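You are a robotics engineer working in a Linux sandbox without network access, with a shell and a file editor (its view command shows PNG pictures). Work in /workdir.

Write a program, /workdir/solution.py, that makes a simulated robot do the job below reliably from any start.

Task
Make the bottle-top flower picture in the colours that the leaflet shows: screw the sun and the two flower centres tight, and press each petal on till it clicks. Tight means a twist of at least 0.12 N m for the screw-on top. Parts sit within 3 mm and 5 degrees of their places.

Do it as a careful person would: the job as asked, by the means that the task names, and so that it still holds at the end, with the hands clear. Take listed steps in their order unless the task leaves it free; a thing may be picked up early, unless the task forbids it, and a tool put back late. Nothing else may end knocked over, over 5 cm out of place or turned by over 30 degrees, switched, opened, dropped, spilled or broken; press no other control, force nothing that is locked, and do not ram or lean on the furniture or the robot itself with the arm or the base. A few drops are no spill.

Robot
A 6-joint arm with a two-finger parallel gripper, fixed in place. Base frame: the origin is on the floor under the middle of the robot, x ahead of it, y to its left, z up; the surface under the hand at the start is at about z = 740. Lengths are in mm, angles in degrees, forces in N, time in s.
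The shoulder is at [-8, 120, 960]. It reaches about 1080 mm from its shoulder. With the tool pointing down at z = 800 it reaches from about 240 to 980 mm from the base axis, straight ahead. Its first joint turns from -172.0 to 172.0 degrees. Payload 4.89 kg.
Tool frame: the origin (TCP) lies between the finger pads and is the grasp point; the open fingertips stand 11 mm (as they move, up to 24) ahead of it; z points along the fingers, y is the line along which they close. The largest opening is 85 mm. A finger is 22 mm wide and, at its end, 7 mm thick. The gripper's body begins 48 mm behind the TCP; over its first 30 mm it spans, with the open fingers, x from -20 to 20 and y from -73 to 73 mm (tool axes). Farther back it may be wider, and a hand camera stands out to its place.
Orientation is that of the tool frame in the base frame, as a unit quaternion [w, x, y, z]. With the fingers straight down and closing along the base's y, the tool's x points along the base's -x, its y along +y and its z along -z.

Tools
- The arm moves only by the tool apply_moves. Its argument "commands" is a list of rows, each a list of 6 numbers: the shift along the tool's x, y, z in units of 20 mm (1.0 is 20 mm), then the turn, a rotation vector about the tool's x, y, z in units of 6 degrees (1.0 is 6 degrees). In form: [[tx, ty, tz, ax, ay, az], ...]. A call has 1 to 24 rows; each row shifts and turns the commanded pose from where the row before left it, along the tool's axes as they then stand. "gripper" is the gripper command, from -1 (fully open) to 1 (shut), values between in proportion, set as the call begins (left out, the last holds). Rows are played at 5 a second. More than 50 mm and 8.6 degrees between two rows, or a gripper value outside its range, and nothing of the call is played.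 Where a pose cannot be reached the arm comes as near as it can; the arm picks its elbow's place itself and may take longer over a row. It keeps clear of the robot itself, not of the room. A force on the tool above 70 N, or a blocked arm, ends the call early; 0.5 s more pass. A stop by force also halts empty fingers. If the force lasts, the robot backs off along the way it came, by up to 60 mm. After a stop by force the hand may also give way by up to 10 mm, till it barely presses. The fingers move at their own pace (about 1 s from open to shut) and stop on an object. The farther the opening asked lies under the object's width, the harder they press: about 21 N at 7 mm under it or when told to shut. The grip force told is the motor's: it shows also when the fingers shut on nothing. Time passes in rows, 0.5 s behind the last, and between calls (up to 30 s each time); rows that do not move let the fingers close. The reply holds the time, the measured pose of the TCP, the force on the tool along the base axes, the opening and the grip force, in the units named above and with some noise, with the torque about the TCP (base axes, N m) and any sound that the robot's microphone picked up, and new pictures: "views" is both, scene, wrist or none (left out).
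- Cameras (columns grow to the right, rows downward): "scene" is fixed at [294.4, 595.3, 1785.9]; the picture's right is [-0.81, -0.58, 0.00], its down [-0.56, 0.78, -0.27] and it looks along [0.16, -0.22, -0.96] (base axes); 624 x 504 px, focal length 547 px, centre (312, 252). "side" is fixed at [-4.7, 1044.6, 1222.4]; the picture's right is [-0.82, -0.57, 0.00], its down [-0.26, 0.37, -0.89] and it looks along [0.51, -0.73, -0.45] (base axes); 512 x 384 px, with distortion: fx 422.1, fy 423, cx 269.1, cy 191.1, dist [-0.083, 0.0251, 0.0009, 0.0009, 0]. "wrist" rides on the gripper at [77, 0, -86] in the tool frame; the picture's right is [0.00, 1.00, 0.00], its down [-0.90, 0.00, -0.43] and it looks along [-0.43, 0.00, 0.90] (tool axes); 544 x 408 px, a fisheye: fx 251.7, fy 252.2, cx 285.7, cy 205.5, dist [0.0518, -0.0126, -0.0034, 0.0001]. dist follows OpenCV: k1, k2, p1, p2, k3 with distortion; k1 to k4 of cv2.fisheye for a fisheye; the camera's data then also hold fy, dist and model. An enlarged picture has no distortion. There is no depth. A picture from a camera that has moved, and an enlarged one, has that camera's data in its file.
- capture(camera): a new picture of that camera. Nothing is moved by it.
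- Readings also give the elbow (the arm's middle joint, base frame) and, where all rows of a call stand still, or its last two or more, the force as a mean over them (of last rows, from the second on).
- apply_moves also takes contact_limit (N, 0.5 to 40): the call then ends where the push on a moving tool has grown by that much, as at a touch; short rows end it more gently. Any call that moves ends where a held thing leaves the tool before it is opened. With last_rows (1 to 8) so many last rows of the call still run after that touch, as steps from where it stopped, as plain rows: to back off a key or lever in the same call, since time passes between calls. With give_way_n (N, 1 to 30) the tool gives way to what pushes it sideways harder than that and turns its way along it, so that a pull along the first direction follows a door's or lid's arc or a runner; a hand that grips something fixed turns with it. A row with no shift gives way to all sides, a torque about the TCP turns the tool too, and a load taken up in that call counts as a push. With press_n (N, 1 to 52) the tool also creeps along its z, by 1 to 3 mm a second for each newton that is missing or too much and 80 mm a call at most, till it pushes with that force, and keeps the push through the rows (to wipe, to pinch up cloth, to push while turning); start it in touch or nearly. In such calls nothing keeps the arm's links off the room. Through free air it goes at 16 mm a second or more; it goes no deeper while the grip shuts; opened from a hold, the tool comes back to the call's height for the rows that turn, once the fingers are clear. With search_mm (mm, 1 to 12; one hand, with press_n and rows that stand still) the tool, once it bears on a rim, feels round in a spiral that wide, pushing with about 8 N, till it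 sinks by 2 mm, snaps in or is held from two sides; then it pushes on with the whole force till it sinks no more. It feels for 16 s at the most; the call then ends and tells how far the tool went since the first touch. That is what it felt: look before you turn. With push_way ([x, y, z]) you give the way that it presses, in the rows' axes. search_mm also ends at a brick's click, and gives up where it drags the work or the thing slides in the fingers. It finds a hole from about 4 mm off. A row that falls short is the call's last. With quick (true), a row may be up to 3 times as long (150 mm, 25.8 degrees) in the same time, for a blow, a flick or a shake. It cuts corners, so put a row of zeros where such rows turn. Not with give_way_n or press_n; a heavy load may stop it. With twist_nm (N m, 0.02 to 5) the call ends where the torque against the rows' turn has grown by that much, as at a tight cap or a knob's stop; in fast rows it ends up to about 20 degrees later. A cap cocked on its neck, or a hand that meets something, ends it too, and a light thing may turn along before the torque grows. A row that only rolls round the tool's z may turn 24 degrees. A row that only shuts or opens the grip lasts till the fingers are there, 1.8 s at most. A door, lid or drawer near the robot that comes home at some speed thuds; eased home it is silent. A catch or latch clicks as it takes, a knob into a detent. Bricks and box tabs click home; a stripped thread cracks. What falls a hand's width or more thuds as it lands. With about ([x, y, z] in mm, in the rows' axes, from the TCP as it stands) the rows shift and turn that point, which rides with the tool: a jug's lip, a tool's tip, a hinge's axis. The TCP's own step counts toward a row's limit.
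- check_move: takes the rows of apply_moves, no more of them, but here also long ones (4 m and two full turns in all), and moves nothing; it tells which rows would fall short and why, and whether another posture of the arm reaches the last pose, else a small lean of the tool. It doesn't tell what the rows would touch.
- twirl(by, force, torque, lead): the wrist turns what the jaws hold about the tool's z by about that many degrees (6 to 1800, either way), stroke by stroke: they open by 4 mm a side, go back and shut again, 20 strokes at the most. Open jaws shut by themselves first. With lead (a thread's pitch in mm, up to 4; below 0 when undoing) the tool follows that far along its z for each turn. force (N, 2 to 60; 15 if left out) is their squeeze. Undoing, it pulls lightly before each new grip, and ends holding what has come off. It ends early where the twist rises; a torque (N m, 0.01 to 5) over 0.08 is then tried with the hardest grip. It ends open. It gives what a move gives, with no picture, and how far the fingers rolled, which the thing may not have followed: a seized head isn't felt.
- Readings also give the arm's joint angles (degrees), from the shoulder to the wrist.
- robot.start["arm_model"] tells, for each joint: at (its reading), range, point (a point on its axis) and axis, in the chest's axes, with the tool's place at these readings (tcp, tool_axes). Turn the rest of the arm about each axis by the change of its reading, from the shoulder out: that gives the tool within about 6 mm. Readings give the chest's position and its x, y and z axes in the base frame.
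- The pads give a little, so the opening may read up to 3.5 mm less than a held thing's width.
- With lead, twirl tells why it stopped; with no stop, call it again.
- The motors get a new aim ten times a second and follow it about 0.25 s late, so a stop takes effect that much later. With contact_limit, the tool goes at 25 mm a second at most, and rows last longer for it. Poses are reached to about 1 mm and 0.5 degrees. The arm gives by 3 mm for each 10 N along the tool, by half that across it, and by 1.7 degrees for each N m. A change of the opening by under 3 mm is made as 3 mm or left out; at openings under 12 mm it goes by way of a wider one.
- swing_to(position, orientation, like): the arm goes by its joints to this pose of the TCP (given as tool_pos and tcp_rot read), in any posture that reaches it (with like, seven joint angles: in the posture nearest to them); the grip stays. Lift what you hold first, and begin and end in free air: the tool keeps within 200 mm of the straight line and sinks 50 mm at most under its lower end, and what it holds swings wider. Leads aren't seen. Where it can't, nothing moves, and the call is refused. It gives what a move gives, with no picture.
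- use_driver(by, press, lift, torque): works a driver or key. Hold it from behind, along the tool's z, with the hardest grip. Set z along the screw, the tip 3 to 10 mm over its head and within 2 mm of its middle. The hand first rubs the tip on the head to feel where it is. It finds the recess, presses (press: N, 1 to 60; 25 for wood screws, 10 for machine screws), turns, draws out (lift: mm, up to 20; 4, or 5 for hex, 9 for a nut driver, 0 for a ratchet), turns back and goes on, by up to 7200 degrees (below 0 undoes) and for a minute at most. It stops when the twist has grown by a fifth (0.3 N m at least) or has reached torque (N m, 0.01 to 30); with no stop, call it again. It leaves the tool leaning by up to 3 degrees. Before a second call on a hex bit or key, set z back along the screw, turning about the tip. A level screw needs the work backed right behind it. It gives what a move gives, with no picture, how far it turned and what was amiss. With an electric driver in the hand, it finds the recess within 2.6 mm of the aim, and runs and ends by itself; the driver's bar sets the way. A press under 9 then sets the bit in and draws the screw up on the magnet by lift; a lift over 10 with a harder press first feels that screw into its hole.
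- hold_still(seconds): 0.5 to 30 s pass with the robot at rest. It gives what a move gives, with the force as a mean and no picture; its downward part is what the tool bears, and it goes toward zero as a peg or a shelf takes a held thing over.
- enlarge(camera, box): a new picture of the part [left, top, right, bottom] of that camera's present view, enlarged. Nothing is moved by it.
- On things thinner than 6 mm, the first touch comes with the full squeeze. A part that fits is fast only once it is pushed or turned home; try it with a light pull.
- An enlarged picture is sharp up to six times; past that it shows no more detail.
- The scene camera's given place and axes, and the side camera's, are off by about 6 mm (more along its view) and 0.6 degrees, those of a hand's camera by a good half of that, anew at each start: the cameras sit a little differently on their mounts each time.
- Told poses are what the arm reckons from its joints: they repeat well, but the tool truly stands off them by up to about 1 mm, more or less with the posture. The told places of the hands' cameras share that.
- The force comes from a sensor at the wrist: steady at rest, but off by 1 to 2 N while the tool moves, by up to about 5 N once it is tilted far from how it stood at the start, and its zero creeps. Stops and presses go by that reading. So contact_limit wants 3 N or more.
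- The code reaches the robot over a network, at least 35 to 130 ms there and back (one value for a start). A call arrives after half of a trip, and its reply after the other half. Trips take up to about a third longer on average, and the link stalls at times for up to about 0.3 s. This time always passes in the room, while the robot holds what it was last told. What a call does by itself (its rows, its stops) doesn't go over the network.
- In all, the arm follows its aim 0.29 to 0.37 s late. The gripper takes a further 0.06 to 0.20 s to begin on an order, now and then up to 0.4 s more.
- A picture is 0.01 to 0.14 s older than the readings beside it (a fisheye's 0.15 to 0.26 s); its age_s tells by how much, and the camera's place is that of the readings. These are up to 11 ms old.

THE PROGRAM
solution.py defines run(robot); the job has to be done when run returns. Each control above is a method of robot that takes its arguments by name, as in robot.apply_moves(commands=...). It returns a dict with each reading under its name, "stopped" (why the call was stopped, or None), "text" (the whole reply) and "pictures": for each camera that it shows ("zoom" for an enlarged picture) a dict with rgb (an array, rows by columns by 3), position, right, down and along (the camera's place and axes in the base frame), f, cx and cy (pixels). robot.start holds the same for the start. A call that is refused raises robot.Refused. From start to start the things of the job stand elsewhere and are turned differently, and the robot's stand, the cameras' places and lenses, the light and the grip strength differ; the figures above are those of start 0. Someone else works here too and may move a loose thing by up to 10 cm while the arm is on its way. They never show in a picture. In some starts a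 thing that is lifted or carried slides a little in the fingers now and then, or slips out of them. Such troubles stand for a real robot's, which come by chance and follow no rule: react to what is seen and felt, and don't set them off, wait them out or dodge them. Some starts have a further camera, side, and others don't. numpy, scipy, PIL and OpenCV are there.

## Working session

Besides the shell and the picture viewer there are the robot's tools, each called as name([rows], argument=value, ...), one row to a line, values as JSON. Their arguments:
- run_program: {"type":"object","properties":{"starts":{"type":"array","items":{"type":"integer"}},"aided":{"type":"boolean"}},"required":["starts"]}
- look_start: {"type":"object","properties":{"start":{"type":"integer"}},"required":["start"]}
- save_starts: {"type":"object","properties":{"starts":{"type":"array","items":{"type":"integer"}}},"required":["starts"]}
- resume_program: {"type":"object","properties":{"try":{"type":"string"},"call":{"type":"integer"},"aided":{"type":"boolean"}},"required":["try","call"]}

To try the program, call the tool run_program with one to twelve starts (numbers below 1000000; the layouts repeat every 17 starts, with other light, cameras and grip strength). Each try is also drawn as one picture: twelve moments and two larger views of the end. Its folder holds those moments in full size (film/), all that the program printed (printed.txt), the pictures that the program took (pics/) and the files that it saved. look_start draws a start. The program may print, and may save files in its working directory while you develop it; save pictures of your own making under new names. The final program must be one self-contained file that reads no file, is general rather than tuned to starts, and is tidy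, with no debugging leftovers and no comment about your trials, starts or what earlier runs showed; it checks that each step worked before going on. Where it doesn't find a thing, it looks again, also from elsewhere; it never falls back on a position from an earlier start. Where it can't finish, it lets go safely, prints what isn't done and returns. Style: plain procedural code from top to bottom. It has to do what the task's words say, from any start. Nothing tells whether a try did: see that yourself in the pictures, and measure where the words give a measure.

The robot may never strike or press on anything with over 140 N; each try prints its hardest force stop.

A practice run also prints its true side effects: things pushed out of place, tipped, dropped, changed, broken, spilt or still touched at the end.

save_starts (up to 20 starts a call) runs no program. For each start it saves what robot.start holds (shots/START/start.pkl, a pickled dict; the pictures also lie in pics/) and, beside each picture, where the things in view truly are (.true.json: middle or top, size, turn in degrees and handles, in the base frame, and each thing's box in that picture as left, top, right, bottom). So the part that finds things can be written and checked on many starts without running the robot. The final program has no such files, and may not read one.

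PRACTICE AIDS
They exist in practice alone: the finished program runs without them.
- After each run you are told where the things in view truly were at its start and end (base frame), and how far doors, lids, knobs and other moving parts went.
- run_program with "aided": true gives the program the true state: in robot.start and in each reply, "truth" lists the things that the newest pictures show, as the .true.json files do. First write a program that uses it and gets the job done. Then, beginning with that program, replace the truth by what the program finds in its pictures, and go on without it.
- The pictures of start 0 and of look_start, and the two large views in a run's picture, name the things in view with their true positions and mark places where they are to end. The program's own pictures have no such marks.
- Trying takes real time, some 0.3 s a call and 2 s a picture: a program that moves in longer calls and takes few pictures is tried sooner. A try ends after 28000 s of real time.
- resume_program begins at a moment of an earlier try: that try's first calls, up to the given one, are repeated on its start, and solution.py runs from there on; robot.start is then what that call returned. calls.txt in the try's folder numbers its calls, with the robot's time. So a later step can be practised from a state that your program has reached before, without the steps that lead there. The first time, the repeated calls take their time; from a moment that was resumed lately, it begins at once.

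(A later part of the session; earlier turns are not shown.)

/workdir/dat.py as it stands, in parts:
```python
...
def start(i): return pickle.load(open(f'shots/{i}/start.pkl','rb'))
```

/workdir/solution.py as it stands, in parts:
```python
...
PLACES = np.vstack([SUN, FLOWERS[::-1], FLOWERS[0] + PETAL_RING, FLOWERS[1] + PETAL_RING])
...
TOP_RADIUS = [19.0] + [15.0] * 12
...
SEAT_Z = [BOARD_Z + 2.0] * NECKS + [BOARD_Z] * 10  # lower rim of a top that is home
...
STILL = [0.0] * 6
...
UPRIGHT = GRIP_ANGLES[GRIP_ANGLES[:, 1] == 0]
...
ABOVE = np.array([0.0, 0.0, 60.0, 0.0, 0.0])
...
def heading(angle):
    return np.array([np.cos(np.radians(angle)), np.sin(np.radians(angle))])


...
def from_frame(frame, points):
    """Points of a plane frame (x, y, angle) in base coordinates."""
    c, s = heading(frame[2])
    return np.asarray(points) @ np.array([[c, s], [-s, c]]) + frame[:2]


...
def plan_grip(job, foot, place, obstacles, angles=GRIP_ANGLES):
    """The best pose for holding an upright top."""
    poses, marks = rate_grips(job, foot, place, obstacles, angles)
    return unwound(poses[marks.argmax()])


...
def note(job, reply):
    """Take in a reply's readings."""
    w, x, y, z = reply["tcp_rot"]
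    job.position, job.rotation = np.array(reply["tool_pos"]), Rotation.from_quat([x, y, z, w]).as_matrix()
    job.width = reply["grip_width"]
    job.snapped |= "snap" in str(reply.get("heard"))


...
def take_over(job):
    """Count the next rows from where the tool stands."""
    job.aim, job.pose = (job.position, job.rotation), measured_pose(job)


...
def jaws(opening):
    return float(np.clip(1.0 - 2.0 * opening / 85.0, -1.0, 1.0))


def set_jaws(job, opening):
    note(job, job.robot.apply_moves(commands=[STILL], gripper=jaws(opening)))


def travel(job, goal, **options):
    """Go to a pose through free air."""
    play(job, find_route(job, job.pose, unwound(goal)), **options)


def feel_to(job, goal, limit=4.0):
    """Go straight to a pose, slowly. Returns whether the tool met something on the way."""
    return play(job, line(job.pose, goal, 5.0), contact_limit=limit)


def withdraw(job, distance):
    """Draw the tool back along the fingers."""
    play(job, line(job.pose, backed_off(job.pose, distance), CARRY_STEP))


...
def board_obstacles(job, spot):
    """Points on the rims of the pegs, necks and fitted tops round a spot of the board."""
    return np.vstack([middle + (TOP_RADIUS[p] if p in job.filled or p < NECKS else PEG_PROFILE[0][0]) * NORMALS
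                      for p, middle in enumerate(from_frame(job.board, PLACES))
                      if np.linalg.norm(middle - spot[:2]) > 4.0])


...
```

```bash
cd /workdir && cat > probe_tail.py <<'E'


def run(robot):
    T = robot.capture(camera="wrist")["truth"]
    b = [t for t in T if t["name"] == "picture board"][0]; l = [t for t in T if "leaflet" in t["name"]][0]; a = l["yaw"] + 90.0
    job = SimpleNamespace(robot=robot, board=np.array([*b["centre"][:2], b["yaw"] + 90.0]), leaflet=np.array([*(np.array(l["centre"][:2]) - 96.5 * heading(a)), a]),
                          colours=["x"] * 13, filled={p: "x" for p in range(13)}, failed=[], held=None, snapped=False)
    note(job, robot.apply_moves(commands=[STILL]))
    take_over(job)
    tops = [t for t in T if "top" in t["name"]]
    def yaws(t):
        U = robot.capture(camera="wrist")["truth"]
        return [min(U, key=lambda u: np.linalg.norm(np.array(u["centre"]) - v["centre"]))["yaw"] for v in (t, b)]
    for place in (0, 1, 2):
        spot = from_frame(job.board, PLACES[place])
        t = min(tops, key=lambda t: np.linalg.norm(np.array(t["centre"][:2]) - spot))
        foot = np.array([*t["centre"][:2], SEAT_Z[place] + 1.0])
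        pose = plan_grip(job, foot, place, board_obstacles(job, foot), UPRIGHT)
        travel(job, pose + ABOVE, gripper=jaws(2 * (TOP_RADIUS[place] + 2.5)))
        feel_to(job, pose)
        r0 = robot.hold_still(seconds=1); y0 = yaws(t)
        set_jaws(job, 0.0)
        out = [robot.hold_still(seconds=0.5)["torque"][2] - r0["torque"][2]]
        for k in range(16):
            r = robot.apply_moves(commands=[[0, 0, 0, 0, 0, 0.1], STILL, STILL]); note(job, r)
            out.append(r["torque"][2] - r0["torque"][2])
            if abs(out[-1]) > 0.33: break
        set_jaws(job, 2 * (TOP_RADIUS[place] + 2.5)); y1 = yaws(t); take_over(job); withdraw(job, 60.0)
        print(place, "twist", " ".join("%.2f" % o for o in out), "| top, board", y0, "->", y1, "grip", r["grasp_force"])
E
cat final_v7.py probe_tail.py > solution.py; grep -h -i "rolled\|torque of\|twist" runs/027_start6[0-3]/trace.txt | sed -E 's/ +/ /g' | cut -c1-260 | head -8; grep -n -i "twirl" t[0-9].py | cut -c1-170 | head
```

```text
 . 91.9 [665.6, 121.6, 793.8] [0.2, 0.6, -0.2] 56.4 532.0 the twist at the wrist rose to the torque asked for
 . 175.1 [585.1, 210.7, 795.1] [0.0, 0.5, 0.1] 44.8 527.0 the twist at the wrist rose to the torque asked for
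 . 250.7 [616.5, 345.3, 792.5] [-0.1, -0.1, 0.2] 44.5 531.0 the twist at the wrist rose to the torque asked for
 . 95.2 [666.5, 170.7, 794.7] [-0.1, 0.1, 0.1] 56.1 536.0 the twist at the wrist rose to the torque asked for
 . 172.7 [586.8, 259.6, 795.2] [-0.5, 0.3, 0.4] 44.9 521.0 the twist at the wrist rose to the torque asked for
 . 249.2 [617.9, 394.1, 793.6] [0.1, -0.4, 0.3] 44.9 535.0 the twist at the wrist rose to the torque asked for
 . 94.7 [766.1, -327.8, 793.3] [-0.2, -0.3, -0.9] 56.1 545.0 the twist at the wrist rose to the torque asked for
 . 168.7 [685.2, -239.1, 793.6] [-0.5, -0.4, -1.2] 44.7 538.0 the twist at the wrist rose to the torque asked for
```

resume_program(try="029_start92", call=305, aided=true)

```text
start 92: the program ran to its end; ended at 735 s after 62 calls; force stops 0; side effects: none; picture: runs/031_start92/film.png
truly, at the start (base frame, mm): screw-on top middle [755.0, 508.0, 747.0], turned 109.0 degrees; screw-on top middle [306.0, 179.0, 747.0], turned 30.0 degrees; screw-on top middle [754.0, -78.0, 747.0], turned -122.0 degrees; press-on top middle [560.0, 616.0, 746.0], turned -170.0 degrees; press-on top middle [568.0, 66.0, 746.0], turned -133.0 degrees; press-on top middle [612.0, 700.0, 746.0], turned -7.0 degrees; press-on top middle [678.0, 535.0, 746.0], turned -95.0 degrees; press-on top middle [623.0, -10.0, 746.0], turned 172.0 degrees; press-on top middle [790.0, 656.0, 746.0], turned -83.0 degrees; press-on top middle [639.0, 80.0, 746.0], turned -155.0 degrees; press-on top middle [515.0, -105.0, 746.0], turned -159.0 degrees; press-on top middle [480.0, 527.0, 746.0], turned -17.0 degrees; press-on top middle [625.0, 539.0, 746.0], turned 155.0 degrees; picture board middle [598.0, 300.0,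 757.0], turned -90.0 degrees; flower picture leaflet middle [850.0, 246.0, 873.0], turned -98.0 degrees
truly, at the end (base frame, mm): screw-on top middle [617.0, 395.0, 769.0], turned -59.0 degrees; screw-on top middle [583.0, 261.0, 770.0], turned -149.0 degrees; screw-on top middle [661.0, 172.0, 769.0], turned 79.0 degrees; press-on top middle [584.0, 421.0, 766.0], turned 151.0 degrees; press-on top middle [631.0, 435.0, 766.0], turned -94.0 degrees; press-on top middle [583.0, 371.0, 766.0], turned -13.0 degrees; press-on top middle [659.0, 395.0, 766.0], turned -101.0 degrees; press-on top middle [629.0, 355.0, 766.0], turned 156.0 degrees; press-on top middle [549.0, 286.0, 766.0], turned -125.0 degrees; press-on top middle [596.0, 301.0, 766.0], turned -116.0 degrees; press-on top middle [548.0, 237.0, 766.0], turned -117.0 degrees; press-on top middle [625.0, 260.0, 767.0], turned -44.0 degrees; press-on top middle [595.0, 221.0, 767.0], turned 90.0 degrees; picture board middle [596.0, 301.0, 757.0], turned -91.0 degrees; flower picture leaflet middle [850.0, 245.0, 873.0], turned -98.0 degrees; spindle gear middle [528.0, 710.0, 769.0], turned -90.0 degrees
0 twist -0.04 0.17 0.18 0.19 0.20 0.19 0.19 0.20 0.21 0.18 0.30 0.44 | top, board [85.0, -91.0] -> [79.0, -91.0] grip 24.6
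1 twist 0.03 0.05 0.13 0.10 0.12 0.07 0.10 0.08 0.04 0.07 -0.01 0.00 0.02 0.05 0.15 0.08 0.03 | top, board [-146.0, -91.0] -> [-149.0, -91.0] grip 24.7
2 twist 0.03 0.22 0.22 0.22 0.23 0.23 0.43 | top, board [-56.0, -91.0] -> [-59.0, -91.0] grip 24.7
```

```bash
cd /workdir && grep twirl runs/029_start92/calls.txt; cat > probe2_tail.py <<'E'


def run(robot):
    job = SimpleNamespace(robot=robot, board=None, leaflet=None, failed=[], held=None, snapped=False)
    print(robot.start["text"][-420:].replace("\n", " | "))
    note(job, robot.start); take_over(job)
    here = job.position.copy()
    def yaws():
        U = robot.capture(camera="wrist")["truth"]
        t = min([u for u in U if "top" in u["name"]], key=lambda u: np.linalg.norm(np.array(u["centre"][:2]) - here[:2]))
        return t["yaw"], t["centre"][2], [u["yaw"] for u in U if u["name"] == "picture board"]
    r0 = robot.hold_still(seconds=1); y0 = yaws()
    set_jaws(job, 0.0)
    out = [robot.hold_still(seconds=0.5)["torque"][2] - r0["torque"][2]]
    for k in range(30):
        r = robot.apply_moves(commands=[[0, 0, 0, 0, 0, 0.1], STILL, STILL]); note(job, r)
        out.append(r["torque"][2] - r0["torque"][2])
        if abs(out[-1]) > 0.33: break
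    print("tighten", " ".join("%.2f" % o for o in out), y0, "->", yaws())
    set_jaws(job, 45.0); r0 = robot.hold_still(seconds=1); y0 = yaws(); set_jaws(job, 0.0); out = []
    for k in range(30):
        r = robot.apply_moves(commands=[[0, 0, 0, 0, 0, -0.1 if k < 10 else -0.5], STILL, STILL]); note(job, r)
        out.append(r["torque"][2] - r0["torque"][2])
    print("loosen", " ".join("%.2f" % o for o in out), y0, "->", yaws())
    set_jaws(job, 45.0)
E
cat final_v7.py probe2_tail.py > solution.py
```

```text
30 95.8 s twirl
71 209.7 s twirl
90 293.3 s twirl
```

resume_program(try="029_start92", call=71, aided=true)

```text
start 92: the program ran to its end; ended at 276 s after 52 calls; force stops 0; side effects: none; picture: runs/032_start92/film.png
truly, at the start (base frame, mm): screw-on top middle [755.0, 508.0, 747.0], turned 109.0 degrees; screw-on top middle [306.0, 179.0, 747.0], turned 30.0 degrees; screw-on top middle [754.0, -78.0, 747.0], turned -122.0 degrees; press-on top middle [560.0, 616.0, 746.0], turned -170.0 degrees; press-on top middle [568.0, 66.0, 746.0], turned -133.0 degrees; press-on top middle [612.0, 700.0, 746.0], turned -7.0 degrees; press-on top middle [678.0, 535.0, 746.0], turned -95.0 degrees; press-on top middle [623.0, -10.0, 746.0], turned 172.0 degrees; press-on top middle [790.0, 656.0, 746.0], turned -83.0 degrees; press-on top middle [639.0, 80.0, 746.0], turned -155.0 degrees; press-on top middle [515.0, -105.0, 746.0], turned -159.0 degrees; press-on top middle [480.0, 527.0, 746.0], turned -17.0 degrees; press-on top middle [625.0, 539.0, 746.0], turned 155.0 degrees; picture board middle [598.0, 300.0, 757.0], turned -90.0 degrees; flower picture leaflet middle [850.0, 246.0, 873.0], turned -98.0 degrees
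truly, at the end (base frame, mm): screw-on top middle [755.0, 508.0, 747.0], turned 109.0 degrees; screw-on top middle [583.0, 261.0, 770.0], turned -86.0 degrees; screw-on top middle [661.0, 172.0, 770.0], turned 85.0 degrees; press-on top middle [560.0, 616.0, 746.0], turned -170.0 degrees; press-on top middle [568.0, 66.0, 746.0], turned -133.0 degrees; press-on top middle [612.0, 700.0, 746.0], turned -7.0 degrees; press-on top middle [678.0, 535.0, 746.0], turned -95.0 degrees; press-on top middle [623.0, -10.0, 746.0], turned 172.0 degrees; press-on top middle [790.0, 656.0, 746.0], turned -83.0 degrees; press-on top middle [639.0, 80.0, 746.0], turned -155.0 degrees; press-on top middle [515.0, -105.0, 746.0], turned -159.0 degrees; press-on top middle [480.0, 527.0, 746.0], turned -17.0 degrees; press-on top middle [625.0, 539.0, 746.0], turned 155.0 degrees; picture board middle [596.0, 301.0, 757.0], turned -91.0 degrees; flower picture leaflet middle [850.0, 245.0, 873.0], turned -98.0 degrees
0.298, 0.955, 0.001] | force: [-0.9, 0.5, 0.9] | mean force: [-0.65, 0.41, 0.82] | torque: [-0.1, -0.13, -0.01] | grip_width: 44.1 | grasp_force: 0.0 | joint angles: [13.1, 29.5, 0.0, 109.5, 139.4, 89.8, -21.6] | elbow: [262.0, 54.0, 1330.1] | chest position: [-0.0, 0.2, 960.2] | chest axes: [[1.0, 0.0, 0.0], [0.0, 1.0, 0.0], [0.0, 0.0, 1.0]] | fingers rolled: 532.0 | strokes: 6 | stopped: the twist at the wrist rose to the torque asked for
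tighten 0.01 0.22 0.21 0.22 0.21 0.23 0.23 0.22 0.21 0.22 0.23 0.47 (-146.0, 770.0, [-91.0]) -> (-152.0, 769.0, [-91.0])
loosen -0.22 -0.21 -0.21 -0.20 -0.21 -0.19 -0.22 -0.21 -0.22 -0.21 -0.17 -0.15 -0.13 -0.11 -0.09 -0.05 -0.04 -0.02 -0.01 0.00 -0.02 -0.01 -0.03 -0.02 -0.03 0.00 -0.02 -0.01 -0.03 0.01 (-152.0, 769.0, [-91.0]) -> (-86.0, 770.0, [-91.0])
```

```bash
cd /workdir && cp final_v7.py solution.py && for d in runs/029_start*; do cmp solution.py $d/solution.py || echo DIFFERS $d; done; echo compared; grep -c "^def run" solution.py; grep -n -i "truth\|# DEV\|open(\|pickle" solution.py; tail -48 solution.py; grep -h "torque asked for" runs/02[5-7]_start*/trace.txt | sed -E 's/.*\] [0-9.]+ (-?[0-9.]+) .*/\1/' | sort -n | awk '{a[NR]=$1} END{print NR" stops; rolled min "a[1]" "a[2]" "a[3]", median "a[int(NR/2)]", max "a[NR]}'; cat runs/029_start*/printed.txt | sort | uniq -c | sort -rn | cut -c1-110
```

```text
compared
1
    """The last resort for a top that is still held: lower it where it is, till it rests, and open."""
    if job.held:
        feel_to(job, np.array([*job.pose[:2], TABLE_Z + 10.0, *job.pose[3:]]), 3.0)
        open_round(job, job.held.place)
        withdraw(job, APPROACH)


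def persist(job, step, tries, *arguments):
    """Do a step, and begin it anew after each setback. Returns whether it got done."""
    job.failed = []
    for _ in range(tries):
        try:
            if job.troubled:
                recover(job)
            job.troubled = False
            step(job, *arguments)
            return True
        except (Setback, job.robot.Refused) as trouble:
            job.troubled = True
            job.failed.append(job.pose)
            print("Setback:", trouble)
    return False


def run(robot):
    job = SimpleNamespace(robot=robot, board=None, leaflet=None, colours=None, white=None, mount=np.zeros(6),
                          filled={}, loose=[], refused=[], failed=[], held=None, snapped=False, troubled=False)
    note(job, robot.start)
    take_over(job)
    lens = develop(robot.start["pictures"]["wrist"])
    job.lens = dict(lens, position=(lens["position"] - job.position) @ job.rotation,
                    axes=job.rotation.T @ lens["axes"])
    if not persist(job, prepare, 4):
        print("Not done: no top is fitted.")
        return
    for _ in range(2):
        for place in range(len(PLACES)):
            if place not in job.filled:
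                persist(job, fill_place, 16, place)
        persist(job, check_picture, 4)
        if len(job.filled) == len(PLACES):
            print("Done: all tops are fitted.")
            return
    job.troubled = False
    persist(job, let_go, 2)
    for place, colour in enumerate(job.colours):
        if place not in job.filled:
            print(f"Not done: the {colour} top of {PLACE_NAMES[place]}.")
89 stops; rolled min 483.0 484.0 485.0, median 533.0, max 552.0
     12 The leaflet shows: orange, white, yellow, purple, pink, purple, purple, pink, red, blue, red, red, blu
     12 Done: all tops are fitted.
      3 Setback: no red top lies where one seemed to be
      2 Setback: the red top has been moved
      2 Setback: no white top lies where one seemed to be
      1 Setback: the white top has been moved
      1 Setback: the purple top has been moved
      1 Setback: the orange top has been moved
```

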